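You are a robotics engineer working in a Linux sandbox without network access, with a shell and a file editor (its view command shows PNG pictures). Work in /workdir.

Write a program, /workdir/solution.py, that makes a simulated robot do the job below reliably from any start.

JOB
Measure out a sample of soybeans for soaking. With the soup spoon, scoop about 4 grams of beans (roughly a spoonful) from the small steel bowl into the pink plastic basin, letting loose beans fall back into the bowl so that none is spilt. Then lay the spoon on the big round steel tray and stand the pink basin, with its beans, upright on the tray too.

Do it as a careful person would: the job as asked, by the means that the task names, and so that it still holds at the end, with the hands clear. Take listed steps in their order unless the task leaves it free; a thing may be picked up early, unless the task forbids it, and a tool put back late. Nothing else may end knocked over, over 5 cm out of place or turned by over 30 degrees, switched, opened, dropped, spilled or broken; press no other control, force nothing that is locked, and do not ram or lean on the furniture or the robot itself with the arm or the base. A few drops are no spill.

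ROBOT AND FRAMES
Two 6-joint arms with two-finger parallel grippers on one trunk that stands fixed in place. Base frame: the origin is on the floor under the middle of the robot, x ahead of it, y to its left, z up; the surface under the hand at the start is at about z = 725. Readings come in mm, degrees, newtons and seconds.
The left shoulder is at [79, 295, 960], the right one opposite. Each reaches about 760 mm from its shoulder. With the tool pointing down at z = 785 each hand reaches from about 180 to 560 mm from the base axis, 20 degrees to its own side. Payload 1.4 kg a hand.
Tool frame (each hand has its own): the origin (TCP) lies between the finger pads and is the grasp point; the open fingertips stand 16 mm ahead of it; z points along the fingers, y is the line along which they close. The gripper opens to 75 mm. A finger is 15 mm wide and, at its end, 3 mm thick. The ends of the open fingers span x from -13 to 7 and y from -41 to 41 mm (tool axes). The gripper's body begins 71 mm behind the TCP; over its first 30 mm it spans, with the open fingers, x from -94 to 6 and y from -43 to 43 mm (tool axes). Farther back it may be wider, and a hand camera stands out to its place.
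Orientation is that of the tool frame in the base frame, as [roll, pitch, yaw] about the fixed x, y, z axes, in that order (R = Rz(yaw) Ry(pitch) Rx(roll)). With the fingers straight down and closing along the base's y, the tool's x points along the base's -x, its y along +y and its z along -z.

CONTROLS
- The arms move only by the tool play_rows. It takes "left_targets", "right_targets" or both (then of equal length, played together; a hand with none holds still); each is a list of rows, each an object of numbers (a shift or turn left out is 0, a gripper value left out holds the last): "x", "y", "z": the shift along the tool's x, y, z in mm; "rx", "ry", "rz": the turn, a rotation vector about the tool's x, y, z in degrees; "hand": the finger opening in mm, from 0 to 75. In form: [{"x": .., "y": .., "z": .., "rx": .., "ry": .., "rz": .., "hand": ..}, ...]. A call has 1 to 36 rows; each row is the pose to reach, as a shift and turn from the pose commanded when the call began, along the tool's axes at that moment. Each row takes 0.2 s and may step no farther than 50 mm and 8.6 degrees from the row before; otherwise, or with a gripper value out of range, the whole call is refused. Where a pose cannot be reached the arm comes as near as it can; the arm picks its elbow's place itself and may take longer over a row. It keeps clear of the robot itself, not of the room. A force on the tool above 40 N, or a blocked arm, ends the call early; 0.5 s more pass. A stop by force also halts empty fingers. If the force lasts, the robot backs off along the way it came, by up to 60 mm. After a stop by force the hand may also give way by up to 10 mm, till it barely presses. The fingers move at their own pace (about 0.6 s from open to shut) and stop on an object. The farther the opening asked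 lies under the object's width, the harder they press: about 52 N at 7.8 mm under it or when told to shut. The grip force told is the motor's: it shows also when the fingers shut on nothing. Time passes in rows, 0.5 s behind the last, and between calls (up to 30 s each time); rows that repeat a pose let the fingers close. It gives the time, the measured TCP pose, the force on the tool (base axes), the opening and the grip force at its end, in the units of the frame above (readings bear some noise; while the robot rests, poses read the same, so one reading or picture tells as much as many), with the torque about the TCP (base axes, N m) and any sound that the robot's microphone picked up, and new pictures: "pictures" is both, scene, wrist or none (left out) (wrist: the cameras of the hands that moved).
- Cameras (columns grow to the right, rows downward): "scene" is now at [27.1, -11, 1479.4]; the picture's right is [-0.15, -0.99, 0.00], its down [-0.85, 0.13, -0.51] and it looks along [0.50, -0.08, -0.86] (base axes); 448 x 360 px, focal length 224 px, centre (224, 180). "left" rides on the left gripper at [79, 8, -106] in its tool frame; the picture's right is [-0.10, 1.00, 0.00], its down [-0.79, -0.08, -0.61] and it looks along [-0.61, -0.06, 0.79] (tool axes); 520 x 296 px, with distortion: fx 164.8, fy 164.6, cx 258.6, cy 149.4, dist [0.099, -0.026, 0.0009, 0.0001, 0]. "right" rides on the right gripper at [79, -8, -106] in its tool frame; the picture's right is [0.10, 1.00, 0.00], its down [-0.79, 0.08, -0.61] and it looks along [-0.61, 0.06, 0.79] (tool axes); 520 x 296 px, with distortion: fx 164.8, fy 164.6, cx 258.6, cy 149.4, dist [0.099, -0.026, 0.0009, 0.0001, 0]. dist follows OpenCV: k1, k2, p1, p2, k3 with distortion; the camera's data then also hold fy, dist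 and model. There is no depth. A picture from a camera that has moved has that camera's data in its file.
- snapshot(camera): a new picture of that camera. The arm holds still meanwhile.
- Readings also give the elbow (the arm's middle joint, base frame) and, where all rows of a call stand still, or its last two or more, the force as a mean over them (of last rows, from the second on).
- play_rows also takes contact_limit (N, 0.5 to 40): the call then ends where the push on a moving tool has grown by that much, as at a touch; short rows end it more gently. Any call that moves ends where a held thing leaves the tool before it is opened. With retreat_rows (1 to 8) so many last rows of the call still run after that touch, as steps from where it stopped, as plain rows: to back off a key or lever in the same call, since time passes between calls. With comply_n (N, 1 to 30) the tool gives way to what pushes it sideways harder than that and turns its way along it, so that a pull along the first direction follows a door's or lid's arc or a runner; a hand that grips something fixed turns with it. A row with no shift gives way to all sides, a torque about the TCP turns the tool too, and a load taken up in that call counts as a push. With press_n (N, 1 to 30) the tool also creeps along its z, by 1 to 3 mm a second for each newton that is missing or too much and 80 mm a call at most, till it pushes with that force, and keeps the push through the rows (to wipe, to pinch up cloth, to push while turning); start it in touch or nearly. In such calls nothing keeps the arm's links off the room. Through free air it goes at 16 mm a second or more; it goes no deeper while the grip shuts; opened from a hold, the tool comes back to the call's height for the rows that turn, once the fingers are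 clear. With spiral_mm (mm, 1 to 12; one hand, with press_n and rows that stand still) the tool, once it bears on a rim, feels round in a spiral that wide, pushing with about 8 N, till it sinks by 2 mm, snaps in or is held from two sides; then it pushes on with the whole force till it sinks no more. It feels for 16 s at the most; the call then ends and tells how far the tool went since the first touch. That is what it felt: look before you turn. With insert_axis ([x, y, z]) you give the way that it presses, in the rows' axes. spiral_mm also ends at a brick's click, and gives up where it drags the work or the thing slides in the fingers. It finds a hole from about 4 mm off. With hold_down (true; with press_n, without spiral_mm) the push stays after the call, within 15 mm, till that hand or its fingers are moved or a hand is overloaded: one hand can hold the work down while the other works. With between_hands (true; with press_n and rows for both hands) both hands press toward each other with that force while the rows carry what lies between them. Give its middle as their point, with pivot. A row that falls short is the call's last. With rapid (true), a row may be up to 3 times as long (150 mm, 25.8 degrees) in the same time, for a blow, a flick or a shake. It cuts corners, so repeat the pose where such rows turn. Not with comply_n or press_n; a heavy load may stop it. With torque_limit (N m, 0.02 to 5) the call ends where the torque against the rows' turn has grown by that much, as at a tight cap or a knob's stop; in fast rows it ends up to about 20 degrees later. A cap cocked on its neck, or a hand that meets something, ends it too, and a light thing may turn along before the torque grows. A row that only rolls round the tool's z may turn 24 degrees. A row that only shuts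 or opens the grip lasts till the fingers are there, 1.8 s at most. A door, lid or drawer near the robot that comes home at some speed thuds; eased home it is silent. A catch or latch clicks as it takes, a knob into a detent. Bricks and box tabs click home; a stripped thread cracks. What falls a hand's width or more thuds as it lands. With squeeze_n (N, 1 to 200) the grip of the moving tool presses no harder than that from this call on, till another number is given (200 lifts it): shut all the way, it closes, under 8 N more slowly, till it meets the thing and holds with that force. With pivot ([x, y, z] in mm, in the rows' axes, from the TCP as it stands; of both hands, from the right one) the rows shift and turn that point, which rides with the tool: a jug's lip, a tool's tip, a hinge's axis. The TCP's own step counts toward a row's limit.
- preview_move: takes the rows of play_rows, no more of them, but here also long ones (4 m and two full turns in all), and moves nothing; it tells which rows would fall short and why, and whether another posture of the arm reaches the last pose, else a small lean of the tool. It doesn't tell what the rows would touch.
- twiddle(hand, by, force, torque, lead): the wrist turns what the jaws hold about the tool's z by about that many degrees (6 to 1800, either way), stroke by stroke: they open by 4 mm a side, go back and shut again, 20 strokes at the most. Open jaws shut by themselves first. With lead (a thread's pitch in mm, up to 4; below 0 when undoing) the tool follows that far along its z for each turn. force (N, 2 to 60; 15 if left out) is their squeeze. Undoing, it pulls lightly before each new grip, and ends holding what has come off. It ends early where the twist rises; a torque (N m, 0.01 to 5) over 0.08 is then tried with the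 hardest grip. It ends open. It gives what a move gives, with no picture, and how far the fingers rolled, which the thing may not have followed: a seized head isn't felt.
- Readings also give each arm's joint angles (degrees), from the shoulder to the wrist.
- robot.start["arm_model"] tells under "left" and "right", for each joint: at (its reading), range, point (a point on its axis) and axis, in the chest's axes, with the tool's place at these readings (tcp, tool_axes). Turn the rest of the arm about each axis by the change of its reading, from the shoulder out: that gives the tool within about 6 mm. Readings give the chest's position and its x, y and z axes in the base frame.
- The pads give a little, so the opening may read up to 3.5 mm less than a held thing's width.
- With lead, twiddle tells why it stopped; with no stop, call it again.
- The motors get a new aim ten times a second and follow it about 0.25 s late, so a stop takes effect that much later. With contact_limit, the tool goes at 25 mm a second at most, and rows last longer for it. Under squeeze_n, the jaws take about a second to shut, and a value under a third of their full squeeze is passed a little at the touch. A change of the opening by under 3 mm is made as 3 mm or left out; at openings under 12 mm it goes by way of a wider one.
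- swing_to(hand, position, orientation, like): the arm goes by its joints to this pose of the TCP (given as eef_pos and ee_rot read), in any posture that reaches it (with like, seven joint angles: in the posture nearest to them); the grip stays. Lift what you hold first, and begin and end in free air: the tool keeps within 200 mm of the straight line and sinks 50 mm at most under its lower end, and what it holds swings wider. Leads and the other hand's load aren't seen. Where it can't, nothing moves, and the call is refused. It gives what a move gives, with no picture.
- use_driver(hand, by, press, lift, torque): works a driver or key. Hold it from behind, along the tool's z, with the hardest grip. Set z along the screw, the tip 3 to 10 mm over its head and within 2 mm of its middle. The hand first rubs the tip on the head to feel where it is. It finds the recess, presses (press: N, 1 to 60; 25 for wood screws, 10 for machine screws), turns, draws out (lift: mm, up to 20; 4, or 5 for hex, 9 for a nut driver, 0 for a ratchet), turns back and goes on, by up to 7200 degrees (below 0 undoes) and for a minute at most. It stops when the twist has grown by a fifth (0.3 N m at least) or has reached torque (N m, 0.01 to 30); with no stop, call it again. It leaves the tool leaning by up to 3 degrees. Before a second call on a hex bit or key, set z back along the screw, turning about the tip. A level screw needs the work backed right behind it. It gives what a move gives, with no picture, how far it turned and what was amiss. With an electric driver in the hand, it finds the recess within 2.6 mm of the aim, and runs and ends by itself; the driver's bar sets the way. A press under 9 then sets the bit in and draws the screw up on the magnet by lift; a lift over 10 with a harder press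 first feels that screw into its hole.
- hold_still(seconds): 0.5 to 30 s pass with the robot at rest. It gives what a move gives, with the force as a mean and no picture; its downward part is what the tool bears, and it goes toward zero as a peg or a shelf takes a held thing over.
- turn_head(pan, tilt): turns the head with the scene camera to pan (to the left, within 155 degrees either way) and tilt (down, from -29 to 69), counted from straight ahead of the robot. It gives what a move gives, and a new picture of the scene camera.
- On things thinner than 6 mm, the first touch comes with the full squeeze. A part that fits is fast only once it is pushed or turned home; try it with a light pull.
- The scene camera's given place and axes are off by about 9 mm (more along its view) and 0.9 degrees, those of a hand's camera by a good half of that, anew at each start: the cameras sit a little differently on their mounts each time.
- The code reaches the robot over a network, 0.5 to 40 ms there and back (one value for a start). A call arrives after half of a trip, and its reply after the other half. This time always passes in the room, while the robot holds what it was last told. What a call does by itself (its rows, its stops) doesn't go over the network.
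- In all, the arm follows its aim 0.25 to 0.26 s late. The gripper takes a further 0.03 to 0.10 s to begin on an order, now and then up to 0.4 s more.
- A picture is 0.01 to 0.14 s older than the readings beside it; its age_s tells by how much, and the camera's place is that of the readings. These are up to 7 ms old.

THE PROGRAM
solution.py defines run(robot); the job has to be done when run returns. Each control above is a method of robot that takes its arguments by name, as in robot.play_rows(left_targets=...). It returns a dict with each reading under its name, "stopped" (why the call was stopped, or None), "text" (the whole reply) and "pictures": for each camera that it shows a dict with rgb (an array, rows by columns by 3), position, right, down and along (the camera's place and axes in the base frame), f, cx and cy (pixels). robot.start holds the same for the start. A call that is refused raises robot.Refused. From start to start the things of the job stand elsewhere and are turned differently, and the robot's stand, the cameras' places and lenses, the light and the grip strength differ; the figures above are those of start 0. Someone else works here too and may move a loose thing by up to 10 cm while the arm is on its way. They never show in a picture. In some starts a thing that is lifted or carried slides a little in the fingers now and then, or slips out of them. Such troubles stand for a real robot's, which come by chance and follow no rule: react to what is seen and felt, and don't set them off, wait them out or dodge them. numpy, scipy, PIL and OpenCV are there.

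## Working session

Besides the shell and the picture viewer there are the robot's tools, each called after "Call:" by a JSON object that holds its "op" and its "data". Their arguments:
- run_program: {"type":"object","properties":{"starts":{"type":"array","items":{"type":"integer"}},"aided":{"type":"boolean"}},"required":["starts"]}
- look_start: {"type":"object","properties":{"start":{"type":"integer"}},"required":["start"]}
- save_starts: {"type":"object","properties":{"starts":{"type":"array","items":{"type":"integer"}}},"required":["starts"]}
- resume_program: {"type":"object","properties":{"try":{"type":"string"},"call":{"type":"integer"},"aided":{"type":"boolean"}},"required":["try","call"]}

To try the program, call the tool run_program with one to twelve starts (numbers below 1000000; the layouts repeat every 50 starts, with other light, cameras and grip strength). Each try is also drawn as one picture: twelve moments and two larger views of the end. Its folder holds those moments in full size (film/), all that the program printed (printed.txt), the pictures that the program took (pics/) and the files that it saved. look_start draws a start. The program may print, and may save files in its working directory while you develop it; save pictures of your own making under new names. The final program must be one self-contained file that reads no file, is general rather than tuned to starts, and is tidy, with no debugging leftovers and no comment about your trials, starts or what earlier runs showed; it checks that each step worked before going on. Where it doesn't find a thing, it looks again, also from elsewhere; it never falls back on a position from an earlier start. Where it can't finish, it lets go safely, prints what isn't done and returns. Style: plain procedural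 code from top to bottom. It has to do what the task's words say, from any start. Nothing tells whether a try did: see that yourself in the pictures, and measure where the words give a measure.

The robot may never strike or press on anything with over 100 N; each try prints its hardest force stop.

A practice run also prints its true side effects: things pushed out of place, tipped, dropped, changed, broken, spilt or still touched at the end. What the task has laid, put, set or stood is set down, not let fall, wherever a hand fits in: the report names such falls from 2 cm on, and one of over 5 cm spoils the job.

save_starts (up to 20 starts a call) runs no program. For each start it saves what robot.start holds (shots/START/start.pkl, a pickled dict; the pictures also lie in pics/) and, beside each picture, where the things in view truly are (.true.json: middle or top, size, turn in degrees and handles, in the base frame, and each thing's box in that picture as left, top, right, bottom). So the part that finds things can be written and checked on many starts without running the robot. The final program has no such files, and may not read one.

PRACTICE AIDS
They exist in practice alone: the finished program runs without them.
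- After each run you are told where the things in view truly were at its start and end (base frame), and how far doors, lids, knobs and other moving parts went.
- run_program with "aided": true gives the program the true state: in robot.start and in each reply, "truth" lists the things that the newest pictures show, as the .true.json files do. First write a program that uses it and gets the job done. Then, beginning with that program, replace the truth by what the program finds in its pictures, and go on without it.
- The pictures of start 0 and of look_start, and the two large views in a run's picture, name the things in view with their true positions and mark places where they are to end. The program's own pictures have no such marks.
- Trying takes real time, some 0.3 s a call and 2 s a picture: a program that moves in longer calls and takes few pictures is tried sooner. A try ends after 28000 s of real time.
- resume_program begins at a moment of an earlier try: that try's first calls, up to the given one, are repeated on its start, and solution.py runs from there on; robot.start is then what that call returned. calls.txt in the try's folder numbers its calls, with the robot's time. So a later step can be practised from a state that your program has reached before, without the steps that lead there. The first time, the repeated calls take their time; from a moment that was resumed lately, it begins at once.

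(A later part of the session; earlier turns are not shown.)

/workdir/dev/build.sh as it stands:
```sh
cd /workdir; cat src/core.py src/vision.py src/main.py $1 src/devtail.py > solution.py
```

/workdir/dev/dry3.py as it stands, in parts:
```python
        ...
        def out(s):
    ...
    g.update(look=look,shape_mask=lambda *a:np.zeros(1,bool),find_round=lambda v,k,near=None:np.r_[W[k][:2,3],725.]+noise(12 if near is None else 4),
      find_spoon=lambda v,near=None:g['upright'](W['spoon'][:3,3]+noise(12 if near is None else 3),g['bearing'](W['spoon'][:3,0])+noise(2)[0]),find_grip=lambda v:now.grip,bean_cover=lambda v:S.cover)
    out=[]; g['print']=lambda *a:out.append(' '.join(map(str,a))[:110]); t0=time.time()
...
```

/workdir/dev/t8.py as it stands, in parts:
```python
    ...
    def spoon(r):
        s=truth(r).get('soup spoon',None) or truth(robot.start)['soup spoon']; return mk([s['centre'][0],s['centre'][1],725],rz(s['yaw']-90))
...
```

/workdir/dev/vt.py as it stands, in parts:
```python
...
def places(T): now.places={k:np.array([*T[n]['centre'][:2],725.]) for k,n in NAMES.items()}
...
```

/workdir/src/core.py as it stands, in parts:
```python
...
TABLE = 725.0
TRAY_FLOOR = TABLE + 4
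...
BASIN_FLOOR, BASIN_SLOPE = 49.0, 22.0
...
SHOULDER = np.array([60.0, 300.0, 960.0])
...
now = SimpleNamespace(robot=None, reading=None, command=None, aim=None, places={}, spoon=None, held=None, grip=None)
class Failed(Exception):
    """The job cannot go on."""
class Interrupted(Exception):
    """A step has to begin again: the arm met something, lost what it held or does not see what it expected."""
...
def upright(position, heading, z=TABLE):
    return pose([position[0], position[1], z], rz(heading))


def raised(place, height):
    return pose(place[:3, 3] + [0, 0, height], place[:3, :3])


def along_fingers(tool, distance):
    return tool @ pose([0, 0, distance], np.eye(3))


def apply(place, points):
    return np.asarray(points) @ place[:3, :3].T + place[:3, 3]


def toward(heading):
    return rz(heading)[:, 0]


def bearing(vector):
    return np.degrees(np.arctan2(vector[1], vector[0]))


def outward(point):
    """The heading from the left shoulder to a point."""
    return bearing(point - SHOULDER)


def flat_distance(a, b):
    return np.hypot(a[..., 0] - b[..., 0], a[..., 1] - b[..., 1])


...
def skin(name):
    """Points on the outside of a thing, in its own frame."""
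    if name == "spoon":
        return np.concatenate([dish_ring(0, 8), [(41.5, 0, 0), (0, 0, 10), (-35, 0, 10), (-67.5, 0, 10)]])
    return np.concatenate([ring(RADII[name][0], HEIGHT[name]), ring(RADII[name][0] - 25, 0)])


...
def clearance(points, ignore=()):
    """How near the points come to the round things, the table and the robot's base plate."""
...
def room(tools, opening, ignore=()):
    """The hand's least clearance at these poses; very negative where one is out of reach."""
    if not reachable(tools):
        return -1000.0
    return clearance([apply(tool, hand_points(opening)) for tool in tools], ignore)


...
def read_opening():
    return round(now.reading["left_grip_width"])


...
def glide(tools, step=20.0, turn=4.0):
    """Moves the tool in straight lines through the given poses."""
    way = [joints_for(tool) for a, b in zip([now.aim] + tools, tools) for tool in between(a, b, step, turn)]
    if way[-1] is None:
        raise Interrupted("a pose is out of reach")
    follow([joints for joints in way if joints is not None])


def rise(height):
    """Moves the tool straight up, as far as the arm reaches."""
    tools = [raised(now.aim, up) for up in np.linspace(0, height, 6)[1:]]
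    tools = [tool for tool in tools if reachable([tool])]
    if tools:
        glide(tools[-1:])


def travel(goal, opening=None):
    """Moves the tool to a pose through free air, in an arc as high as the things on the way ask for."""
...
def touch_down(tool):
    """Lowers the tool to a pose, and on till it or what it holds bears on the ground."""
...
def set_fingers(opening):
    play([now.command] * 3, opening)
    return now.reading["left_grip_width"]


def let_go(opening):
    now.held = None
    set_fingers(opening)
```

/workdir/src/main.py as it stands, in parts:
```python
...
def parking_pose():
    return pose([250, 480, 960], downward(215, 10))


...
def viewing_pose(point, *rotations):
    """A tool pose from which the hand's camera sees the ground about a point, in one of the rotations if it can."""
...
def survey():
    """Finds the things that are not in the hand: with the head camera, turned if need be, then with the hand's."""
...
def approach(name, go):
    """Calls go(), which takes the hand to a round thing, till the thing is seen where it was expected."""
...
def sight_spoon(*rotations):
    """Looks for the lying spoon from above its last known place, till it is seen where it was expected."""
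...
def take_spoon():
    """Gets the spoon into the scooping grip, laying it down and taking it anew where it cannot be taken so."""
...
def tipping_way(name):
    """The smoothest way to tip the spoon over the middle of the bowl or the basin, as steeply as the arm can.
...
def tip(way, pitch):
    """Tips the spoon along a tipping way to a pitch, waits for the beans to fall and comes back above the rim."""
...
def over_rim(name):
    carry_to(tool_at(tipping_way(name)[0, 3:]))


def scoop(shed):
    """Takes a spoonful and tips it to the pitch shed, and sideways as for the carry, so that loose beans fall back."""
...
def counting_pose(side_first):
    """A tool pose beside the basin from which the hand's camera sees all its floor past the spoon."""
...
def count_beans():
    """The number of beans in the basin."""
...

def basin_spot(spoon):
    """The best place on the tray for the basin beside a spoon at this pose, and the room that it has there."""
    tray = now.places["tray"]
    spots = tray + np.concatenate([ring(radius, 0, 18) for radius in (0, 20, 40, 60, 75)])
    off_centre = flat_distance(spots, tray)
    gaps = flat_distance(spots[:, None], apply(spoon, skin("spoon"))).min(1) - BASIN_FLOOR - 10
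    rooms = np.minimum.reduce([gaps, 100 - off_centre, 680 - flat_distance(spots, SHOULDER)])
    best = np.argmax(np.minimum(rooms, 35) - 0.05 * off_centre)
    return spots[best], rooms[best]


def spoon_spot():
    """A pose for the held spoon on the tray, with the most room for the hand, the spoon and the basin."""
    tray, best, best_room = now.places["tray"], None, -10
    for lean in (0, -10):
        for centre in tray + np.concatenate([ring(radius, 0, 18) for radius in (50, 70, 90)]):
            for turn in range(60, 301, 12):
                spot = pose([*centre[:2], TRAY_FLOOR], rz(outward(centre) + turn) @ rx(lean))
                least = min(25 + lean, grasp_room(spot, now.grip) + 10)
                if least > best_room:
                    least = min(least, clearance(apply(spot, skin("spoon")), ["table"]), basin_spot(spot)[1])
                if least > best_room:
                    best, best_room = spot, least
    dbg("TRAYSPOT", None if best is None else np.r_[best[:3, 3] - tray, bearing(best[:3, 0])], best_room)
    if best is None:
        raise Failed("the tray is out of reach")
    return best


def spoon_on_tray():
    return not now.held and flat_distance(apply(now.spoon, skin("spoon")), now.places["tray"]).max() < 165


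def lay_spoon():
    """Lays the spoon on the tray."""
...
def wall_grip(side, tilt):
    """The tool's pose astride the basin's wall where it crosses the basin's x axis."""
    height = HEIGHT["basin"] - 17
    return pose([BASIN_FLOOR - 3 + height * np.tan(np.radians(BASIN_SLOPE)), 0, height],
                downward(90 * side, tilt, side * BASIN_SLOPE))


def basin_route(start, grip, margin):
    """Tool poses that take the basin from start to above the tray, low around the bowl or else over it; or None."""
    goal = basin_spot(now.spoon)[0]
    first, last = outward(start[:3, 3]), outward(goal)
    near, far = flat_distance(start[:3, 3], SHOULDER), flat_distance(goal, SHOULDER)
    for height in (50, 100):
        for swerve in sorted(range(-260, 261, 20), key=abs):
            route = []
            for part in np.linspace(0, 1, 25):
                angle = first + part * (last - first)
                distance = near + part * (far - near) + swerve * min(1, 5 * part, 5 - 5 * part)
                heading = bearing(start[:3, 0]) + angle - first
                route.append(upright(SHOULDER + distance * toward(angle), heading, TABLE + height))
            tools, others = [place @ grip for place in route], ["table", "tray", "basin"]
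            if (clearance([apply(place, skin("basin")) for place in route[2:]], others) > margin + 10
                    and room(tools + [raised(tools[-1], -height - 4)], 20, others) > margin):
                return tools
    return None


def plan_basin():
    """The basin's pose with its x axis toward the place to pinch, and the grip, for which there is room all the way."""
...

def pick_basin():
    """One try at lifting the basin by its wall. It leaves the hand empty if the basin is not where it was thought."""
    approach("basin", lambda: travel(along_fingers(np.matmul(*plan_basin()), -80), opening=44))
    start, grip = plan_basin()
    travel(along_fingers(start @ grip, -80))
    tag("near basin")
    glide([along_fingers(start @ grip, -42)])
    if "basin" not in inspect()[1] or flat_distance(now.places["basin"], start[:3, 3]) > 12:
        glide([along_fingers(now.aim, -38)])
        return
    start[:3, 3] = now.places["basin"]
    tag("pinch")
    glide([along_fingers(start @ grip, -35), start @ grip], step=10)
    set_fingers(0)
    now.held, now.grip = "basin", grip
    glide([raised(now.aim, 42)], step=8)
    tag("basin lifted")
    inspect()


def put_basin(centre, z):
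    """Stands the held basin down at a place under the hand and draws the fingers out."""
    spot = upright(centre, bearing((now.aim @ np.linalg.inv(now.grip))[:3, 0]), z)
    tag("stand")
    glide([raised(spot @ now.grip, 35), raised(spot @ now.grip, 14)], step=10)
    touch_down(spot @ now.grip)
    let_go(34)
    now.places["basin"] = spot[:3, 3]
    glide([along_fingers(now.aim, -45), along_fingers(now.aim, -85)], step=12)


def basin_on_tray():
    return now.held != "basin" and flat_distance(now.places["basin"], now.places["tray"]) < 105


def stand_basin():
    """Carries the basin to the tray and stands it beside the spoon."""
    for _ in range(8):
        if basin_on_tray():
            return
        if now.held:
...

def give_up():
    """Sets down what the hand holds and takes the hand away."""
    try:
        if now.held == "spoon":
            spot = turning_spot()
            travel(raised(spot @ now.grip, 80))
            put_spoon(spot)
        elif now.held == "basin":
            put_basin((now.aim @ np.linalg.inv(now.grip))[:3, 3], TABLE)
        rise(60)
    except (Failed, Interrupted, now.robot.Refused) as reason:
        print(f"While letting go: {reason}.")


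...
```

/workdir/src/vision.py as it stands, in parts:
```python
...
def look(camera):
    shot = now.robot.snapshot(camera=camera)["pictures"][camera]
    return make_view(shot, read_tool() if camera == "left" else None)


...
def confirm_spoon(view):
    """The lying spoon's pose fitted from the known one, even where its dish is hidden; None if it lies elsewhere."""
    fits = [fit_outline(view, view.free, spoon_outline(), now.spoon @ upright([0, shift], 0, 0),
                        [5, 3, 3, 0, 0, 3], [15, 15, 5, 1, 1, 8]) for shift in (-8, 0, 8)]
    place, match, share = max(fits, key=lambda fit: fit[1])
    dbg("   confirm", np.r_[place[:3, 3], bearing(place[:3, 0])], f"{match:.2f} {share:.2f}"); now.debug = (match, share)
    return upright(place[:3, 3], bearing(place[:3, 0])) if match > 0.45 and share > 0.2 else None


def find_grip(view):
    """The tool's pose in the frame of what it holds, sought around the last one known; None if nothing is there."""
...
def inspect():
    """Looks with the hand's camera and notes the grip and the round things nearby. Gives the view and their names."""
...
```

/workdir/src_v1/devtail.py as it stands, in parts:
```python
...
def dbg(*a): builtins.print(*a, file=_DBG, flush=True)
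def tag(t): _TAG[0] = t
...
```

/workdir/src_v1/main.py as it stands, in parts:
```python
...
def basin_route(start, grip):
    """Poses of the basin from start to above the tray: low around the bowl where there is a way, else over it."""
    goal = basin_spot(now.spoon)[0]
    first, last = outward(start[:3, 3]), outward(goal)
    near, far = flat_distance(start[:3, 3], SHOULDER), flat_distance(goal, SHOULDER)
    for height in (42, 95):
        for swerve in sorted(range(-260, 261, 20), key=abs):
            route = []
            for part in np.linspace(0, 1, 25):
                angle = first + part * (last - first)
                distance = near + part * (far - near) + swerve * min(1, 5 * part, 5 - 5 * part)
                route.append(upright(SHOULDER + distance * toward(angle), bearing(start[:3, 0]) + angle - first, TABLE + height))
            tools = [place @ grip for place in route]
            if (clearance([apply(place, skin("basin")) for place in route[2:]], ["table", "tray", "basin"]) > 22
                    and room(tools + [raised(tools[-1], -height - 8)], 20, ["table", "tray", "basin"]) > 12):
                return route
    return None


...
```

```bash
cd /workdir; python3 - <<'E'
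def sub(path, old, new):
    s=open(path).read()
    assert s.count(old)==1, (path, old, s.count(old))
    open(path,'w').write(s.replace(old,new))
C,V,M='src/core.py','src/vision.py','src/main.py'
sub(V,'if match > 0.45 and share > 0.2 else None','if match > 0.55 and share > 0.2 else None')
sub(M,'''"""Tool poses that take the basin from start to above the tray, low around the bowl or else over it; or None."""''','''"""Poses of the basin from start to above the tray, low around the bowl or else over it; or None."""''')
sub(M,'''                return tools
    return None''','''                return route
    return None''')
s=open(M).read()
a=s.index('def pick_basin('); b=s.index('def give_up(')
s=s[:a]+'''def pick_basin():
    """One try at lifting the basin by its wall. It leaves the hand empty if the basin is not where it was thought."""
    approach("basin", lambda: travel(along_fingers(np.matmul(*plan_basin()), -80), opening=44))
    start, grip = plan_basin()
    travel(along_fingers(start @ grip, -80))
    tag("near basin")
    glide([along_fingers(start @ grip, -46)])
    if "basin" not in inspect()[1] or flat_distance(now.places["basin"], start[:3, 3]) > 12:
        glide([along_fingers(now.aim, -34)])
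        return
    start[:3, 3] = now.places["basin"]
    tag("pinch")
    glide([along_fingers(start @ grip, -40), start @ grip], step=10)
    set_fingers(0)
    now.held, now.grip = "basin", grip
    glide([raised(now.aim, 45)], step=8)
    tag("basin lifted")
    inspect()


def under_basin():
    """An upright pose at the level of the held basin's lowest point, and the tool's pose in it."""
    basin = now.aim @ np.linalg.inv(now.grip)
    place = upright(basin[:3, 3], bearing(basin[:3, 0]), apply(basin, skin("basin"))[:, 2].min())
    return place, np.linalg.inv(place) @ now.aim


def carry_basin():
    """Takes the held basin to above its place on the tray, looking on the way how it hangs in the fingers."""
    route = next(filter(None, (basin_route(*under_basin(), margin) for margin in (12, 5, -2))), None)
    if route is None:
        put_basin(under_basin()[0][:3, 3])
        return
    dbg("ROUTE", [p[:3, 3].round().tolist() for p in route[::6]])
    for part in np.array_split(route, 3):
        tag("carry")
        glide([place @ under_basin()[1] for place in part], step=22)
        inspect()
    put_basin(basin_spot(now.spoon)[0])


def put_basin(centre):
    """Stands the held basin down at a place under the hand, level if the arm can, and draws the fingers out."""
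    place, grip = under_basin()
    spot = upright(centre, bearing(place[:3, 0]), TRAY_FLOOR)
    if room([raised(spot @ now.grip, height) for height in (35, -10)], 20, ["table", "tray"]) > 4:
        grip = now.grip
    tag("stand")
    glide([raised(spot @ grip, 38), raised(spot @ grip, 20)], step=10)
    touch_down(spot @ grip)
    now.places["basin"] = spot[:3, 3]
    let_go(34)
    glide([along_fingers(now.aim, -50), along_fingers(now.aim, -85)], step=12)
    tag("stood")
    inspect()


def basin_on_tray():
    return now.held != "basin" and flat_distance(now.places["basin"], now.places["tray"]) < 105


def stand_basin():
    """Carries the basin to the tray and stands it beside the spoon."""
    for _ in range(10):
        if basin_on_tray():
            return
        if now.held:
            carry_basin()
        else:
            pick_basin()
    raise Failed("the basin does not get onto the tray")


def check_tray():
    """Sees that the basin and the spoon are on the tray and takes the hand away."""
    if not now.held:
        approach("basin", lambda: travel(viewing_pose(now.places["basin"])))
        sight_spoon()
    if not (spoon_on_tray() and basin_on_tray()):
        if now.held != "basin":
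            lay_spoon()
        stand_basin()
        raise Interrupted("a thing was off the tray")
    travel(parking_pose())


# ---------------------------------------------------------------- the job

def recover(reason):
    """Gets the hand clear after an interruption, finds out what it still holds and looks for the rest."""
    dbg("RECOVER", reason)
    tag("recover")
    if now.held and ("left the tool" in reason or (now.held == "spoon" and read_opening() < 7)):
        let_go(34)
    if now.held == "basin" and find_grip(look("left")) is None:
        let_go(34)
    if now.held != "basin":
        rise(max(TABLE + 130 - now.aim[2, 3], 30))
        survey()


'''+s[b:]
s=s.replace("put_basin((now.aim @ np.linalg.inv(now.grip))[:3, 3], TABLE)","put_basin(under_basin()[0][:3, 3])")
s=s.replace('''    return not now.held and flat_distance(apply(now.spoon''','''    return now.held != "spoon" and flat_distance(apply(now.spoon''')
open(M,'w').write(s)
E
sed -i 's/find_grip=lambda v:now.grip,/find_grip=lambda v:now.grip,confirm_spoon=lambda v:g["find_spoon"](v,1),/' dev/dry3.py
sh dev/build.sh; (python3 -W ignore dev/dry3.py even jit > /tmp/e.txt 2>&1 & python3 -W ignore dev/dry3.py odd jit > /tmp/o.txt 2>&1; wait); sort -n /tmp/e.txt /tmp/o.txt | cut -c1-250
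```

```text
0 218s cpu6 (9, 'scoop') relay 1 st  67 0 ([20, 85, 0], [110, 120, 0]) ([20, 85, -10], [120, 135, 0]) tray  25 pinch  0 1 0 20 h  775.0 [] []
1 204s cpu5 (0, 'stand') relay 1 st  67 0 ([20, 90, -10], [110, 150, 0]) ([20, 75, 0], [110, 115, 0]) tray  25 pinch  0 1 0 20 h  775.0 [] []
2 200s cpu5 (-2, 'stand') relay 1 st  67 0 ([20, 90, -10], [110, 140, 0]) ([20, 80, 0], [110, 120, 0]) tray  25 pinch  0 1 0 20 h  775.0 [] []
3 203s cpu5 (9, 'scoop') relay 0 st  79 0 ([20, 85, -10], [120, 140, 0]) ([20, 85, -10], [120, 135, 0]) tray  15 pinch  0 1 0 20 h  775.0 [] []
4 186s cpu5 (-1, 'stand') relay 1 st  67 0 ([20, 75, 0], [110, 115, 0]) ([20, 80, 0], [110, 110, 0]) tray  25 pinch  -15 -1 0 20 h  775.0 [] []
5 198s cpu6 (2, 'stand') relay 1 st  67 0 ([20, 90, 0], [110, 130, 0]) ([20, 75, 0], [110, 115, 0]) tray  25 pinch  -15 -1 0 20 h  775.0 [] []
6 217s cpu5 (1, 'lay') relay 1 st  70 -10 ([20, 80, -10], [120, 135, 0]) ([20, 90, -10], [120, 135, 0]) tray  8.2 pinch  0 1 0 20 h  775.0 [] []
7 215s cpu4 (8, 'scoop') relay 1 st  70 -5 ([20, 90, -10], [120, 135, 0]) ([20, 60, -10], [120, 130, 0]) tray  25 pinch  0 1 0 20 h  825.0 [] []
8 222s cpu5 (8, 'scoop') relay 1 st  70 -5 ([20, 85, -10], [120, 140, 0]) ([20, 90, -10], [120, 135, 0]) tray  25 pinch  0 1 0 20 h  775.0 [] []
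9 196s cpu4 (1, 'lay') relay 0 st  70 -5 ([20, 85, -10], [120, 140, 0]) ([20, 80, -20], [120, 130, 0]) tray  8.2 pinch  -15 -1 0 20 h  775.0 [] []
10 231s cpu4 (7, 'scoop') relay 1 st  70 -10 ([20, 85, -10], [120, 135, 0]) ([20, 70, -10], [120, 135, 0]) tray  15 pinch  0 1 0 20 h  775.0 [] []
11 224s cpu5 (8, 'scoop') relay 1 st  70 -5 ([20, 85, -10], [120, 140, 0]) ([20, 80, -10], [120, 135, 0]) tray  15 pinch  0 1 0 20 h  775.0 [] []
12 204s cpu5 (9, 'scoop') relay 1 st  67 0 ([20, 80, 0], [110, 115, 0]) ([20, 80, 0], [110, 115, 0]) tray  25 pinch  0 1 0 20 h  775.0 [] []
13 215s cpu5 (9, 'scoop') relay 1 st  67 0 ([20, 85, -10], [110, 130, 0]) ([20, 90, -10], [120, 135, 0]) tray  25 pinch  0 1 0 20 h  775.0 [] []
14 173s cpu5 (9, 'scoop') relay 0 st  67 0 ([20, 90, -10], [110, 135, 0]) ([20, 80, 0], [110, 110, 0]) tray  25 pinch  0 1 0 20 h  825.0 [] []
15 222s cpu4 (8, 'scoop') relay 1 st  70 -5 ([20, 85, -10], [120, 135, 0]) ([20, 65, -20], [120, 135, 0]) tray  23. pinch  -15 -1 0 20 h  825.0 [] []
16 219s cpu5 (7, 'scoop') relay 1 st  70 -10 ([20, 70, -10], [120, 155, 0]) ([20, 85, -10], [120, 140, 0]) tray  15 pinch  0 1 0 20 h  775.0 [] []
17 197s cpu5 (9, 'scoop') relay 0 st  67 0 ([20, 85, 0], [110, 115, -10]) ([20, 90, -10], [120, 135, 0]) tray  25 pinch  0 1 0 20 h  775.0 [] []
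18 198s cpu5 (9, 'scoop') relay 0 st  73 0 ([20, 85, -10], [120, 140, 0]) ([20, 80, -10], [120, 135, 0]) tray  25 pinch  0 1 0 20 h  775.0 [] []
19 192s cpu4 (7, 'scoop') relay 0 st  70 -10 ([20, 80, -10], [120, 140, 0]) ([20, 80, -10], [120, 135, 0]) tray  15 pinch  0 1 0 20 h  775.0 [] []
20 208s cpu5 (-2, 'carry') relay 1 st  67 0 ([20, 85, 0], [110, 120, -10]) ([20, 75, 0], [110, 115, 0]) tray  25 pinch  0 1 0 20 h  775.0 [] []
21 195s cpu5 (2, 'stand') relay 1 st  67 0 ([20, 80, 0], [110, 115, 0]) ([20, 80, 0], [110, 110, 0]) tray  25 pinch  0 -1 0 20 h  775.0 [] []
22 198s cpu4 (9, 'scoop') relay 0 st  67 0 ([20, 80, 0], [110, 115, 0]) ([20, 65, -20], [120, 135, 0]) tray  15 pinch  0 1 0 20 h  775.0 [] []
23 169s cpu5 (0, 'stand') relay 0 st  67 0 ([20, 90, 0], [110, 125, -10]) ([20, 80, 0], [110, 115, 0]) tray  25 pinch  0 -1 0 20 h  775.0 [] []
24 206s cpu4 (8, 'scoop') relay 0 st  70 -5 ([20, 85, -10], [120, 140, 0]) ([20, 70, -10], [120, 135, 0]) tray  15 pinch  0 1 0 20 h  775.0 [] []
25 201s cpu6 (9, 'scoop') relay 1 st  67 0 ([20, 95, -10], [110, 165, 0]) ([20, 80, 0], [110, 120, 0]) tray  25 pinch  0 1 0 20 h  825.0 [] []
26 186s cpu5 (8, 'scoop') relay 0 st  67 0 ([20, 75, 0], [110, 115, 0]) ([20, 85, -10], [120, 135, 0]) tray  15 pinch  0 1 0 20 h  775.0 [] []
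27 170s cpu5 (0, 'stand') relay 0 st  67 0 ([20, 75, 0], [110, 115, 0]) ([20, 80, 0], [110, 110, 0]) tray  25 pinch  0 -1 0 20 h  775.0 [] []
28 206s cpu5 (8, 'scoop') relay 1 st  70 -5 ([20, 85, -10], [110, 175, 0]) ([20, 75, 0], [110, 115, 0]) tray  15 pinch  0 1 0 20 h  775.0 [] []
29 228s cpu4 (3, 'lay') relay 1 st  70 -10 ([20, 85, -10], [120, 135, 0]) ([20, 65, -20], [120, 135, 0]) tray  8.6 pinch  0 1 0 20 h  775.0 [] []
30 222s cpu4 (4, 'lay') relay 1 st  73 -20 ([20, 60, -10], [120, 140, 0]) ([20, 65, -10], [120, 135, 0]) tray  9.2 pinch  0 1 0 20 h  775.0 [] []
31 219s cpu5 (9, 'scoop') relay 1 st  67 0 ([20, 85, 0], [110, 115, -10]) ([20, 85, -10], [120, 135, 0]) tray  25 pinch  0 1 0 20 h  775.0 [] []
32 220s cpu5 (8, 'scoop') relay 1 st  70 -5 ([20, 85, -10], [120, 135, 0]) ([20, 80, -10], [120, 135, 0]) tray  15 pinch  0 1 0 20 h  775.0 [] []
33 205s cpu4 (6, 'scoop') relay 1 st  70 -15 ([20, 70, -10], [120, 140, 0]) ([20, 80, 0], [110, 110, 0]) tray  15 pinch  0 1 0 20 h  775.0 [] []
34 208s cpu6 (-1, 'stand') relay 1 st  67 0 ([20, 90, 0], [110, 130, -10]) ([20, 75, 0], [110, 115, 0]) tray  25 pinch  -15 -1 0 20 h  775.0 [] []
35 238s cpu4 (9, 'scoop') relay 1 st  70 -5 ([20, 85, -10], [120, 135, 0]) ([20, 65, -10], [120, 135, 0]) tray  15 pinch  0 1 0 20 h  775.0 [] []
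36 191s cpu5 (-3, 'stand') relay 0 st  67 0 ([20, 80, 0], [110, 125, 0]) ([20, 85, -10], [120, 140, 0]) tray  25 pinch  -30 1 0 20 h  775.0 [] []
37 221s cpu4 (9, 'scoop') relay 1 st  67 0 ([20, 80, 0], [110, 110, 0]) ([20, 70, -10], [120, 135, 0]) tray  25 pinch  0 1 0 20 h  775.0 [] []
38 201s cpu5 (-1, 'stand') relay 1 st  67 0 ([20, 90, -10], [110, 135, 0]) ([20, 80, 0], [110, 115, 0]) tray  25 pinch  0 1 0 20 h  775.0 [] []
39 209s cpu5 (0, 'stand') relay 1 st  67 0 ([20, 90, -10], [110, 155, 0]) ([20, 75, 0], [110, 115, 0]) tray  25 pinch  0 1 0 20 h  775.0 [] []
40 198s cpu5 (9, 'scoop') relay 0 st  67 0 ([20, 80, 0], [110, 115, 0]) ([20, 85, -10], [120, 140, 0]) tray  25 pinch  0 1 0 20 h  775.0 [] []
41 204s cpu5 (9, 'scoop') relay 1 st  67 0 ([20, 85, 0], [110, 120, -10]) ([20, 80, 0], [110, 110, 0]) tray  25 pinch  0 1 0 20 h  775.0 [] []
42 194s cpu4 (9, 'scoop') relay 0 st  67 0 ([20, 80, 0], [110, 110, 0]) ([20, 70, -10], [120, 135, 0]) tray  25 pinch  0 1 0 20 h  775.0 [] []
43 220s cpu5 (9, 'scoop') relay 1 st  67 0 ([20, 80, 0], [110, 110, 0]) ([20, 85, -10], [120, 135, 0]) tray  25 pinch  0 1 0 20 h  775.0 [] []
44 191s cpu5 (8, 'scoop') relay 0 st  67 0 ([20, 75, 0], [110, 115, 0]) ([20, 90, -10], [120, 135, 0]) tray  15 pinch  0 1 0 20 h  775.0 [] []
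45 222s cpu5 (9, 'scoop') relay 1 st  67 0 ([20, 75, 0], [110, 115, 0]) ([20, 90, -10], [120, 135, 0]) tray  25 pinch  0 1 0 20 h  775.0 [] []
46 224s cpu4 (1, 'lay') relay 1 st  67 0 ([20, 80, 0], [110, 115, 0]) ([20, 65, -20], [120, 135, 0]) tray  8.3 pinch  0 1 0 20 h  775.0 [] []
47 222s cpu4 (6, 'scoop') relay 1 st  70 -15 ([20, 65, -10], [120, 150, 0]) ([20, 85, -10], [120, 135, 0]) tray  15 pinch  0 1 0 20 h  775.0 [] []
48 208s cpu4 (8, 'scoop') relay 1 st  70 -5 ([20, 90, -10], [110, 145, 0]) ([20, 75, 0], [110, 115, 0]) tray  15 pinch  0 1 0 20 h  775.0 [] []
49 198s cpu4 (9, 'scoop') relay 1 st  67 0 ([20, 85, -10], [110, 130, 0]) ([20, 90, -10], [120, 135, 0]) tray  25 pinch  0 1 0 20 h  775.0 [] []
```

```bash
cd /workdir; python3 - <<'E'
def sub(path, old, new):
    s=open(path).read()
    assert s.count(old)==1, (path, old, s.count(old))
    open(path,'w').write(s.replace(old,new))
C,V,M='src/core.py','src/vision.py','src/main.py'
sub(M,'''    off_centre = flat_distance(spots, tray)
    gaps = flat_distance(spots[:, None], apply(spoon, skin("spoon"))).min(1) - BASIN_FLOOR - 10
    rooms = np.minimum.reduce([gaps, 100 - off_centre, 680 - flat_distance(spots, SHOULDER)])
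''','''    off_centre, fingers = flat_distance(spots, tray), spots - 75 * toward(outward(tray))
    gaps = [flat_distance(points[:, None], apply(spoon, skin("spoon"))).min(1) for points in (spots, fingers)]
    rooms = np.minimum.reduce([gaps[0] - BASIN_FLOOR - 10, gaps[1] - 15, 100 - off_centre,
                               135 - flat_distance(fingers, tray), 680 - flat_distance(spots, SHOULDER)])
''')
E
sh dev/build.sh; (python3 -W ignore dev/dry3.py even jit > /tmp/e.txt 2>&1 & python3 -W ignore dev/dry3.py odd jit > /tmp/o.txt 2>&1; wait); sort -n /tmp/e.txt /tmp/o.txt | sed 's/relay.*tray /tray/' | cut -c1-150
cat > dev/t16.py <<'E'

def measure_out():
    take_spoon()
    travel(counting_pose(-1))
    count = count_beans()
    for _ in range(2):
        take_spoon()
        pitch = 60
        scoop(pitch)
        count = count_beans()
        dbg("COUNT", pitch, count)
        while True:
            approach("basin", lambda: over_rim("basin"))
            way = tipping_way("basin")
            pitch = tip(way, pitch + 8)
            count = count_beans()
            dbg("COUNT", pitch, count)
            if pitch >= way[-1, 0]:
                break
        approach("bowl", lambda: over_rim("bowl"))
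    tip(tipping_way("bowl"), 120)
E
sh dev/build.sh dev/t16.py
```

```text
0 218s cpu5 (9, 'grasp') tray 25 pinch  0 1 0 20 h  775.0 [] []
1 201s cpu5 (-3, 'stand') tray 25 pinch  0 -1 0 20 h  825.0 [] []
2 200s cpu6 (9, 'scoop') tray 25 pinch  0 1 0 20 h  825.0 [] []
3 190s cpu5 (8, 'scoop') tray 15. pinch  0 1 0 20 h  775.0 [] []
4 192s cpu5 (8, 'scoop') tray 25 pinch  -15 1 0 20 h  775.0 [] []
5 202s cpu5 (7, 'at bowl') tray 25 pinch  0 1 0 20 h  775.0 [] []
6 217s cpu5 (1, 'lay') tray 8.3 pinch  0 1 0 20 h  775.0 [] []
7 215s cpu4 (9, 'scoop') tray 25 pinch  0 1 0 20 h  775.0 [] []
8 220s cpu6 (2, 'stand') tray 25 pinch  0 -1 0 20 h  825.0 [] []
9 200s cpu4 (8, 'scoop') tray 15 pinch  0 1 0 20 h  775.0 [] []
10 231s cpu4 (7, 'scoop') tray 15 pinch  0 1 0 20 h  775.0 [] []
11 225s cpu5 (8, 'scoop') tray 15 pinch  0 1 0 20 h  775.0 [] []
12 199s cpu5 (9, 'scoop') tray 25 pinch  0 1 0 20 h  775.0 [] []
13 221s cpu5 (9, 'scoop') tray 25 pinch  0 1 0 20 h  775.0 [] []
14 183s cpu5 (-15, 'stand') tray 25 pinch  0 -1 0 20 h  825.0 [] []
15 219s cpu4 (8, 'scoop') tray 15 pinch  0 1 0 20 h  825.0 [] []
16 222s cpu5 (7, 'scoop') tray 15 pinch  0 1 0 20 h  775.0 [] []
17 198s cpu5 (9, 'scoop') tray 25 pinch  0 1 0 20 h  775.0 [] []
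18 204s cpu5 (9, 'scoop') tray 25 pinch  0 1 0 20 h  775.0 [] []
19 192s cpu4 (7, 'scoop') tray 15 pinch  0 1 0 20 h  775.0 [] []
20 205s cpu5 (6, 'stand') tray 25 pinch  0 -1 0 20 h  775.0 [] []
21 206s cpu5 (9, 'scoop') tray 25 pinch  0 1 0 20 h  775.0 [] []
22 200s cpu4 (9, 'scoop') tray 15 pinch  0 1 0 20 h  775.0 [] []
23 200s cpu5 (5, 'at bowl') tray 25 pinch  0 1 0 20 h  775.0 [] []
24 206s cpu4 (8, 'scoop') tray 15 pinch  0 1 0 20 h  775.0 [] []
25 202s cpu6 (9, 'scoop') tray 25 pinch  0 1 0 20 h  825.0 [] []
26 188s cpu5 (8, 'scoop') tray 15 pinch  0 1 0 20 h  775.0 [] []
27 173s cpu5 (8, 'scoop') tray 25 pinch  0 1 0 20 h  775.0 [] []
28 212s cpu5 (8, 'scoop') tray 15 pinch  0 1 0 20 h  775.0 [] []
29 231s cpu4 (4, 'lay') tray 8.8 pinch  0 1 0 20 h  775.0 [] []
30 222s cpu4 (4, 'lay') tray 7.7 pinch  0 1 0 20 h  775.0 [] []
31 224s cpu5 (9, 'scoop') tray 25 pinch  0 1 0 20 h  775.0 [] []
32 231s cpu4 (8, 'scoop') tray 23. pinch  0 1 0 20 h  775.0 [] []
33 203s cpu4 (6, 'scoop') tray 23. pinch  0 1 0 20 h  775.0 [] []
34 205s cpu5 (6, 'at bowl') tray 25 pinch  0 1 0 20 h  775.0 [] []
35 232s cpu4 (8, 'scoop') tray 15 pinch  0 1 0 20 h  775.0 [] []
36 197s cpu5 (1, 'scoop') tray 25 pinch  -15 1 0 20 h  775.0 [] []
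37 200s cpu4 (9, 'scoop') tray 25 pinch  0 1 0 20 h  775.0 [] []
38 203s cpu5 (9, 'scoop') tray 25 pinch  0 1 0 20 h  775.0 [] []
39 207s cpu5 (9, 'scoop') tray 25 pinch  0 1 0 20 h  775.0 [] []
40 192s cpu5 (9, 'scoop') tray 25 pinch  0 1 0 20 h  775.0 [] []
41 202s cpu5 (2, 'stand') tray 25 pinch  0 -1 0 20 h  775.0 [] []
42 196s cpu4 (9, 'scoop') tray 25 pinch  0 1 0 20 h  775.0 [] []
43 224s cpu5 (9, 'scoop') tray 25 pinch  0 1 0 20 h  775.0 [] []
44 185s cpu5 (8, 'scoop') tray 15. pinch  0 1 0 20 h  775.0 [] []
45 218s cpu5 (9, 'scoop') tray 25 pinch  0 -1 0 20 h  775.0 [] []
46 225s cpu4 (1, 'lay') tray 8.9 pinch  0 1 0 20 h  775.0 [] []
47 220s cpu5 (6, 'scoop') tray 16. pinch  0 1 0 20 h  775.0 [] []
48 193s cpu5 (8, 'grasp') tray 15. pinch  0 -1 0 20 h  825.0 [] []
49 198s cpu5 (9, 'carry') tray 25 pinch  0 1 0 20 h  775.0 [] []
```

```bash
cd /workdir; python3 - <<'E'
def sub(path, old, new):
    s=open(path).read()
    assert s.count(old)==1, (path, old, s.count(old))
    open(path,'w').write(s.replace(old,new))
C,V,M='src/core.py','src/vision.py','src/main.py'
sub(M,'''def basin_spot(spoon):
    """The best place on the tray for the basin beside a spoon at this pose, and the room that it has there."""''','''def basin_spots(spoon):
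    """The best places on the tray for the basin beside a spoon at this pose, and the most room that it has there."""''')
sub(M,'''    best = np.argmax(np.minimum(rooms, 35) - 0.05 * off_centre)
    return spots[best], rooms[best]
''','''    best = [k for k in np.argsort(0.05 * off_centre - np.minimum(rooms, 35)) if rooms[k] >= min(rooms.max(), 14)]
    return spots[best], rooms.max()
''')
sub(M,'basin_spot(spot)[1]','basin_spots(spot)[1]')
s=open(M).read()
a=s.index('def basin_route('); b=s.index('def pick_basin(')
s=s[:a]+'''def basin_route(start, grip, height, margin):
    """Poses of the basin at a height from start to above a free place on the tray, around the bowl; or None."""
    first, near = outward(start[:3, 3]), flat_distance(start[:3, 3], SHOULDER)
    others = ["table", "tray", "basin"]
    for goal in basin_spots(now.spoon)[0]:
        turn, farther = outward(goal) - first, flat_distance(goal, SHOULDER) - near
        end = upright(goal, bearing(start[:3, 0]) + turn) @ grip
        if room([raised(end, -4), along_fingers(end, -45), along_fingers(end, -85)], 34, others) < margin:
            continue
        for swerve in sorted(range(-260, 261, 20), key=abs):
            route = []
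            for part in np.linspace(0, 1, 25):
                distance = near + part * farther + swerve * min(1, 5 * part, 5 - 5 * part)
                route.append(upright(SHOULDER + distance * toward(first + part * turn),
                                     bearing(start[:3, 0]) + part * turn, TABLE + height))
            if (clearance([apply(place, skin("basin")) for place in route[2:]], others) > margin + 10
                    and room([place @ grip for place in route], 20, others) > margin):
                return route
    return None


def plan_basin():
    """The basin's pose with its x axis toward the place to pinch, and the grip, for which there is room all the way."""
    centre = now.places["basin"]
    options = [(turn, side, tilt) for turn in range(-90, 91, 15) for side in (1, -1) for tilt in (0, 15, -15)]
    options.sort(key=lambda option: abs(option[0]) + 3 * abs(option[2]))
    for height, margin, count in ((50, 20, 14), (100, 20, 40), (100, 6, len(options))):
        for turn, side, tilt in options[:count]:
            start, grip = upright(centre, outward(centre) + 180 + turn, centre[2]), wall_grip(side, tilt)
            tools = [along_fingers(start @ grip, distance) for distance in (8, -45, -80)]
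            if room(tools, 44, ["table", "basin"]) > margin and basin_route(start, grip, height, 12):
                dbg("PINCH", turn, side, tilt, margin)
                return start, grip
    raise Failed("there is no room to take the basin")


'''+s[b:]
open(M,'w').write(s)
sub(M,'''    route = next(filter(None, (basin_route(*under_basin(), margin) for margin in (12, 5, -2))), None)
''','''    ways = ((50, 12), (50, 6), (100, 12), (100, 0))
    route = next(filter(None, (basin_route(*under_basin(), *way) for way in ways)), None)
''')
sub(M,'''    for part in np.array_split(route, 3):
        tag("carry")''','''    on_tray = route[-1][:3, 3] - now.places["tray"]
    for part in np.array_split(route, 3):
        tag("carry")''')
sub(M,'    put_basin(basin_spot(now.spoon)[0])','    put_basin(now.places["tray"] + on_tray)')
E
sh dev/build.sh; (python3 -W ignore dev/dry3.py even jit > /tmp/e.txt 2>&1 & python3 -W ignore dev/dry3.py odd jit > /tmp/o.txt 2>&1; wait); sort -n /tmp/e.txt /tmp/o.txt | sed 's/relay.*tray /tray/' | cut -c1-150;  sh dev/build.sh dev/t16.py
```

```text
0 219s cpu5 (9, 'scoop') tray 25 pinch  0 1 0 20 h  775.0 [] []
1 201s cpu5 (9, 'scoop') tray 25 pinch  0 1 0 20 h  775.0 [] []
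2 203s cpu5 (9, 'scoop') tray 25 pinch  0 1 0 20 h  775.0 [] []
3 192s cpu5 (8, 'scoop') tray 15 pinch  0 1 0 20 h  775.0 [] []
4 194s cpu5 (8, 'scoop') tray 25 pinch  0 1 0 20 h  775.0 [] []
5 205s cpu5 (8, 'scoop') tray 25 pinch  0 1 0 20 h  775.0 [] []
6 217s cpu5 (5, 'lay') tray 8.8 pinch  0 1 0 20 h  775.0 [] []
7 213s cpu4 (8, 'scoop') tray 25 pinch  0 1 0 20 h  775.0 [] []
8 220s cpu5 (8, 'scoop') tray 25 pinch  0 1 0 20 h  775.0 [] []
9 197s cpu4 (9, 'scoop') tray 15 pinch  0 1 0 20 h  775.0 [] []
10 230s cpu4 (4, 'lay') tray 7.7 pinch  0 1 0 20 h  775.0 [] []
11 232s cpu5 (8, 'scoop') tray 15 pinch  0 1 0 20 h  775.0 [] []
12 199s cpu5 (9, 'scoop') tray 25 pinch  0 1 0 20 h  775.0 [] []
13 214s cpu5 (4, 'at bowl') tray 25 pinch  0 1 0 20 h  775.0 [] []
14 173s cpu5 (9, 'scoop') tray 22. pinch  0 -1 0 20 h  775.0 [] []
15 223s cpu5 (8, 'scoop') tray 15 pinch  0 1 0 20 h  775.0 [] []
16 227s cpu5 (7, 'scoop') tray 15 pinch  0 1 0 20 h  775.0 ['RECOVER a pose is out of reach'] []
17 197s cpu5 (9, 'scoop') tray 25 pinch  0 1 0 20 h  775.0 [] []
18 197s cpu4 (9, 'scoop') tray 25 pinch  0 1 0 20 h  775.0 [] []
19 194s cpu4 (8, 'scoop') tray 15 pinch  0 1 0 20 h  775.0 [] []
20 210s cpu5 (9, 'scoop') tray 25 pinch  0 1 0 20 h  775.0 [] []
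21 203s cpu5 (9, 'scoop') tray 25 pinch  0 1 0 20 h  775.0 [] []
22 206s cpu4 (9, 'scoop') tray 23. pinch  0 1 0 20 h  775.0 [] []
23 174s cpu5 (8, 'at bowl') tray 25 pinch  0 1 0 20 h  775.0 [] []
24 207s cpu4 (8, 'scoop') tray 15 pinch  0 1 0 20 h  775.0 [] []
25 198s cpu6 (9, 'scoop') tray 25 pinch  0 1 0 20 h  825.0 [] []
26 185s cpu5 (8, 'scoop') tray 23. pinch  0 1 0 20 h  775.0 [] []
27 173s cpu5 (8, 'scoop') tray 25 pinch  0 1 0 20 h  775.0 [] []
28 212s cpu4 (8, 'scoop') tray 15 pinch  0 1 0 20 h  775.0 [] []
29 232s cpu4 (1, 'lay') tray 8.7 pinch  0 1 0 20 h  775.0 [] []
30 220s cpu4 (2, 'lay') tray 9.0 pinch  0 1 0 20 h  775.0 [] []
31 218s cpu5 (9, 'scoop') tray 25 pinch  0 1 0 20 h  775.0 [] []
32 222s cpu4 (8, 'scoop') tray 15 pinch  0 1 0 20 h  775.0 [] []
33 205s cpu4 (6, 'scoop') tray 15 pinch  0 1 0 20 h  775.0 [] []
34 208s cpu5 (8, 'scoop') tray 25 pinch  0 1 0 20 h  775.0 [] []
35 232s cpu4 (8, 'scoop') tray 15 pinch  0 1 0 20 h  775.0 [] []
36 190s cpu5 (1, 'scoop') tray 25 pinch  -15 1 0 20 h  775.0 [] []
37 203s cpu4 (9, 'scoop') tray 25 pinch  0 1 0 20 h  775.0 [] []
38 203s cpu5 (9, 'scoop') tray 25 pinch  0 1 0 20 h  775.0 [] []
39 206s cpu5 (9, 'scoop') tray 25 pinch  0 1 0 20 h  775.0 [] []
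40 190s cpu5 (2, 'stand') tray 25 pinch  0 1 0 20 h  775.0 [] []
41 205s cpu5 (9, 'at bowl') tray 25 pinch  0 1 0 20 h  775.0 [] []
42 216s cpu4 (9, 'scoop') tray 25 pinch  0 1 0 20 h  775.0 [] []
43 221s cpu5 (9, 'scoop') tray 25 pinch  0 1 0 20 h  775.0 [] []
44 190s cpu5 (8, 'scoop') tray 15 pinch  0 1 0 20 h  775.0 [] []
45 220s cpu5 (9, 'scoop') tray 25 pinch  0 1 0 20 h  775.0 [] []
46 227s cpu4 (4, 'lay') tray 9.0 pinch  0 1 0 20 h  775.0 [] []
47 224s cpu4 (6, 'scoop') tray 15 pinch  0 1 0 20 h  775.0 [] []
48 199s cpu7 (8, 'scoop') tray 15. pinch  0 -1 0 20 h  825.0 [] []
49 213s cpu5 (9, 'scoop') tray 25 pinch  0 1 0 20 h  775.0 [] []
```

Call:
{"op": "run_program", "data": {"starts": [0,15,30,36,3,7], "aided": true}}

```text
start 0: the program ran to its end; ended at 390 s after 216 calls; force stops 0; side effects: none; picture: runs/024_start0/film.png
truly, at the start (base frame, mm): soup spoon middle [236.0, 261.0, 731.0], turned 82.0 degrees; steel bowl middle [420.0, 50.0, 755.0], turned 90.0 degrees; plastic basin middle [557.0, 205.0, 751.0], turned 6.0 degrees; round tray middle [360.0, -178.0, 735.0], turned 90.0 degrees
truly, at the end (base frame, mm): soup spoon middle [395.0, -144.0, 735.0], turned 98.0 degrees; steel bowl middle [420.0, 50.0, 755.0], turned 90.0 degrees; plastic basin middle [340.0, -229.0, 755.0], turned -34.0 degrees; round tray middle [360.0, -178.0, 735.0], turned 90.0 degrees; tea cup middle [401.0, -619.0, 781.0], turned 90.0 degrees; tea cup middle [408.0, -695.0, 781.0], turned 90.0 degrees; tea tray middle [515.0, -550.0, 742.0], turned 87.0 degrees; tea cup middle [472.0, -698.0, 781.0], turned 90.0 degrees; teapot lid middle [568.0, -666.0, 888.0], turned -120.0 degrees; teapot middle [569.0, -663.0, 818.0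], turned -120.0 degrees
Done: the beans are in the basin, and the spoon and the basin are on the tray.

start 15: the program ran to its end; ended at 517 s after 252 calls; force stops 0; side effects: none; picture: runs/024_start15/film.png
truly, at the start (base frame, mm): soup spoon middle [350.0, 280.0, 731.0], turned 125.0 degrees; steel bowl middle [520.0, 50.0, 755.0], turned 90.0 degrees; plastic basin middle [693.0, 205.0, 751.0], turned 59.0 degrees; round tray middle [460.0, -178.0, 735.0], turned 90.0 degrees
truly, at the end (base frame, mm): soup spoon middle [494.0, -150.0, 735.0], turned 103.0 degrees; steel bowl middle [520.0, 50.0, 755.0], turned 90.0 degrees; plastic basin middle [693.0, 205.0, 751.0], turned 59.0 degrees; round tray middle [460.0, -177.0, 735.0], turned 90.0 degrees; tea cup middle [501.0, -619.0, 781.0], turned 90.0 degrees; tea cup middle [508.0, -695.0, 781.0], turned 90.0 degrees
Not done: standing the basin on the tray, checking the tray (the basin does not get onto the tray).

start 30: the program ran to its end; ended at 702 s after 414 calls; force stops 0; side effects: none; picture: runs/024_start30/film.png
truly, at the start (base frame, mm): soup spoon middle [386.0, 129.0, 731.0], turned 92.0 degrees; steel bowl middle [614.0, 53.0, 755.0], turned -174.0 degrees; plastic basin middle [649.0, 216.0, 751.0], turned 4.0 degrees; round tray middle [460.0, -228.0, 735.0], turned 90.0 degrees
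truly, at the end (base frame, mm): soup spoon middle [487.0, -173.0, 735.0], turned 100.0 degrees; steel bowl middle [617.0, 54.0, 755.0], turned -170.0 degrees; plastic basin middle [406.0, -262.0, 755.0], turned -37.0 degrees; round tray middle [460.0, -228.0, 735.0], turned 90.0 degrees; tea cup middle [501.0, -669.0, 781.0], turned 90.0 degrees
Not done: checking the tray (the spoon is not seen).

start 36: the program ran to its end; ended at 515 s after 259 calls; force stops 0; side effects: none; picture: runs/024_start36/film.png
truly, at the start (base frame, mm): soup spoon middle [292.0, 347.0, 731.0], turned -5.0 degrees; steel bowl middle [342.0, 140.0, 755.0], turned 168.0 degrees; plastic basin middle [573.0, 187.0, 751.0], turned 88.0 degrees; round tray middle [332.0, -142.0, 735.0], turned -179.0 degrees
truly, at the end (base frame, mm): soup spoon middle [371.0, -102.0, 735.0], turned 101.0 degrees; steel bowl middle [342.0, 140.0, 755.0], turned 168.0 degrees; plastic basin middle [341.0, -193.0, 755.0], turned 46.0 degrees; round tray middle [332.0, -141.0, 735.0], turned -179.0 degrees; tea cup middle [402.0, -619.0, 781.0], turned 90.0 degrees; tea tray middle [515.0, -550.0, 742.0], turned 87.0 degrees; tea cup middle [473.0, -698.0, 781.0], turned 90.0 degrees; teapot middle [570.0, -663.0, 818.0], turned -120.0 degrees
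Not done: checking the tray (a place is out of the hand's sight).

start 3: the program ran to its end; ended at 564 s after 289 calls; force stops 0; side effects: none; picture: runs/024_start3/film.png
truly, at the start (base frame, mm): soup spoon middle [304.0, 124.0, 731.0], turned -172.0 degrees; steel bowl middle [500.0, 57.0, 755.0], turned -179.0 degrees; plastic basin middle [578.0, 238.0, 751.0], turned 6.0 degrees; round tray middle [410.0, -228.0, 735.0], turned 90.0 degrees
truly, at the end (base frame, mm): soup spoon middle [437.0, -207.0, 735.0], turned 96.0 degrees; steel bowl middle [500.0, 57.0, 755.0], turned -179.0 degrees; plastic basin middle [375.0, -281.0, 755.0], turned -40.0 degrees; round tray middle [410.0, -228.0, 735.0], turned 90.0 degrees; tea cup middle [451.0, -669.0, 781.0], turned 90.0 degrees; tea cup middle [458.0, -745.0, 781.0], turned 90.0 degrees; tea tray middle [565.0, -600.0, 742.0], turned 87.0 degrees
Not done: checking the tray (the spoon is not seen).

start 7: the program ran to its end; ended at 405 s after 222 calls; force stops 0; side effects: none; picture: runs/024_start7/film.png
truly, at the start (base frame, mm): soup spoon middle [357.0, 237.0, 731.0], turned -142.0 degrees; steel bowl middle [520.0, 100.0, 755.0], turned 90.0 degrees; plastic basin middle [669.0, 233.0, 751.0], turned 4.0 degrees; round tray middle [460.0, -128.0, 735.0], turned 90.0 degrees
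truly, at the end (base frame, mm): soup spoon middle [490.0, -104.0, 735.0], turned 106.0 degrees; steel bowl middle [520.0, 100.0, 755.0], turned 90.0 degrees; plastic basin middle [441.0, -198.0, 755.0], turned -41.0 degrees; round tray middle [460.0, -128.0, 735.0], turned 90.0 degrees; tea cup middle [501.0, -569.0, 781.0], turned 90.0 degrees; tea cup middle [508.0, -645.0, 781.0], turned 90.0 degrees
Done: the beans are in the basin, and the spoon and the basin are on the tray.
```

```bash
cd /workdir; for r in 0 15 30 36 3 7; do echo == $r; grep -E "^COUNT" runs/024_start$r/dbg.txt | awk '{printf "%d:%.1f ", $2, $3} END {print ""}'; grep -E "^(RECOVER|GRIP|SPOT|PINCH|STROKE)|STOP" runs/024_start$r/dbg.txt | cut -c1-110 | uniq -c | head -24; done
```

```text
== 0
60:0.0 68:0.0 76:1.0 84:9.7 92:9.5 100:9.5 108:13.3 110:13.3 60:13.3 68:13.5 76:15.4 84:15.5 92:16.5 100:16.6 108:21.4 116:21.2 120:21.4 
      1 GRIP [-10.    0.   18.5] 180.0 11.856320978565009
      1 SPOT [290. 225. 725.] -90.00000000000001
      1 GRIP [-25.    0.   18.9] 0.0 58.30839914461086
      4 STROKE 67 0
      2 PINCH 0 1 0 20
== 15
60:0.0 68:2.1 76:2.1 84:2.1 92:5.1 100:6.3 108:7.4 116:8.1 120:8.2 60:8.1 68:9.3 76:10.2 84:11.3 92:11.9 100:12.0 108:13.1 116:13.1 120:13.0 
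      1 GRIP [-10.   0.  16.] 180.0 72.64744594896803
      1 SPOT [340. 225. 725.] 59.99999999999999
      1 GRIP [-25.    0.   18.9] 0.0 47.37055243305451
      1 STROKE 70 -5
      3 STROKE 67 -5
      1 PINCH 0 1 0 20
      1 PINCH -15 -1 0 20
      1 PINCH 0 1 0 20
      1 PINCH -15 -1 0 20
      1 PINCH 0 1 0 20
      1 PINCH -15 -1 0 20
      1 PINCH 0 1 0 20
      1 PINCH -15 -1 0 20
      1 PINCH 0 1 0 20
      1 PINCH -15 -1 0 20
      1 PINCH 0 1 0 20
      1 PINCH -15 -1 0 20
      1 PINCH 0 1 0 20
      1 PINCH -15 -1 0 20
      1 PINCH 0 1 0 20
      1 PINCH -15 -1 0 20
      1 PINCH 0 1 0 20
      1 PINCH -15 -1 0 20
      1 PINCH 0 1 0 20
== 30
60:0.0 68:0.0 76:2.9 84:6.0 92:6.0 100:14.3 108:14.3 116:14.4 120:14.4 60:14.3 68:15.9 76:15.5 84:17.0 92:18.0 100:18.3 108:21.9 116:21.9 120:21.9 
      1 GRIP [-10.   0.  16.] 180.0 96.74167747262877
      1 SPOT [390. 125. 725.] 45.0
      1 GRIP [-25.    0.   18.9] 0.0 57.084357754462445
      1 STROKE 70 -25
      1 STROKE 70 -20
      1 STROKE 70 -15
      1 STROKE 70 -20
      2 PINCH 0 1 0 20
     12 RECOVER the spoon is not seen
== 36
60:0.0 68:1.9 76:2.0 84:2.0 92:2.0 100:2.0 108:6.6 116:6.6 120:6.6 60:6.5 68:6.7 76:6.7 84:6.6 92:6.7 100:6.6 108:12.2 116:12.2 120:12.0 
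      1 GRIP [-25.    0.   18.9] 0.0 75.18548271380243
      2 STROKE 67 0
      1 STROKE 64 0
      1 STROKE 67 0
      2 PINCH 0 1 0 20
      1 RECOVER the spoon is not seen
     11 RECOVER a place is out of the hand's sight
== 3
60:0.0 68:0.0 76:1.1 84:6.3 92:12.5 100:12.8 108:12.7 110:12.7 60:12.4 68:12.5 76:12.2 84:20.7 92:20.4 100:27.9 108:27.1 116:27.4 110:27.8 
      1 GRIP [-25.    0.   18.9] 0.0 50.16200014151963
      3 STROKE 67 0
      1 STROKE 70 0
      2 PINCH 0 1 0 20
     12 RECOVER the spoon is not seen
== 7
60:0.0 68:0.8 76:2.8 84:4.8 92:12.0 100:12.0 108:13.5 116:13.1 120:13.5 60:13.1 68:13.2 76:13.5 84:13.3 92:16.5 100:16.9 108:20.0 116:20.3 120:20.2 
      1 GRIP [-10.   0.  16.] 0.0 51.401657746862725
      1 SPOT [340. 225. 725.] 75.0
      1 GRIP [-25.    0.   18.9] 0.0 65.89569758332142
      1 STROKE 76 0
      1 STROKE 67 0
      1 STROKE 70 0
      1 STROKE 67 0
      2 PINCH 0 1 0 20
```

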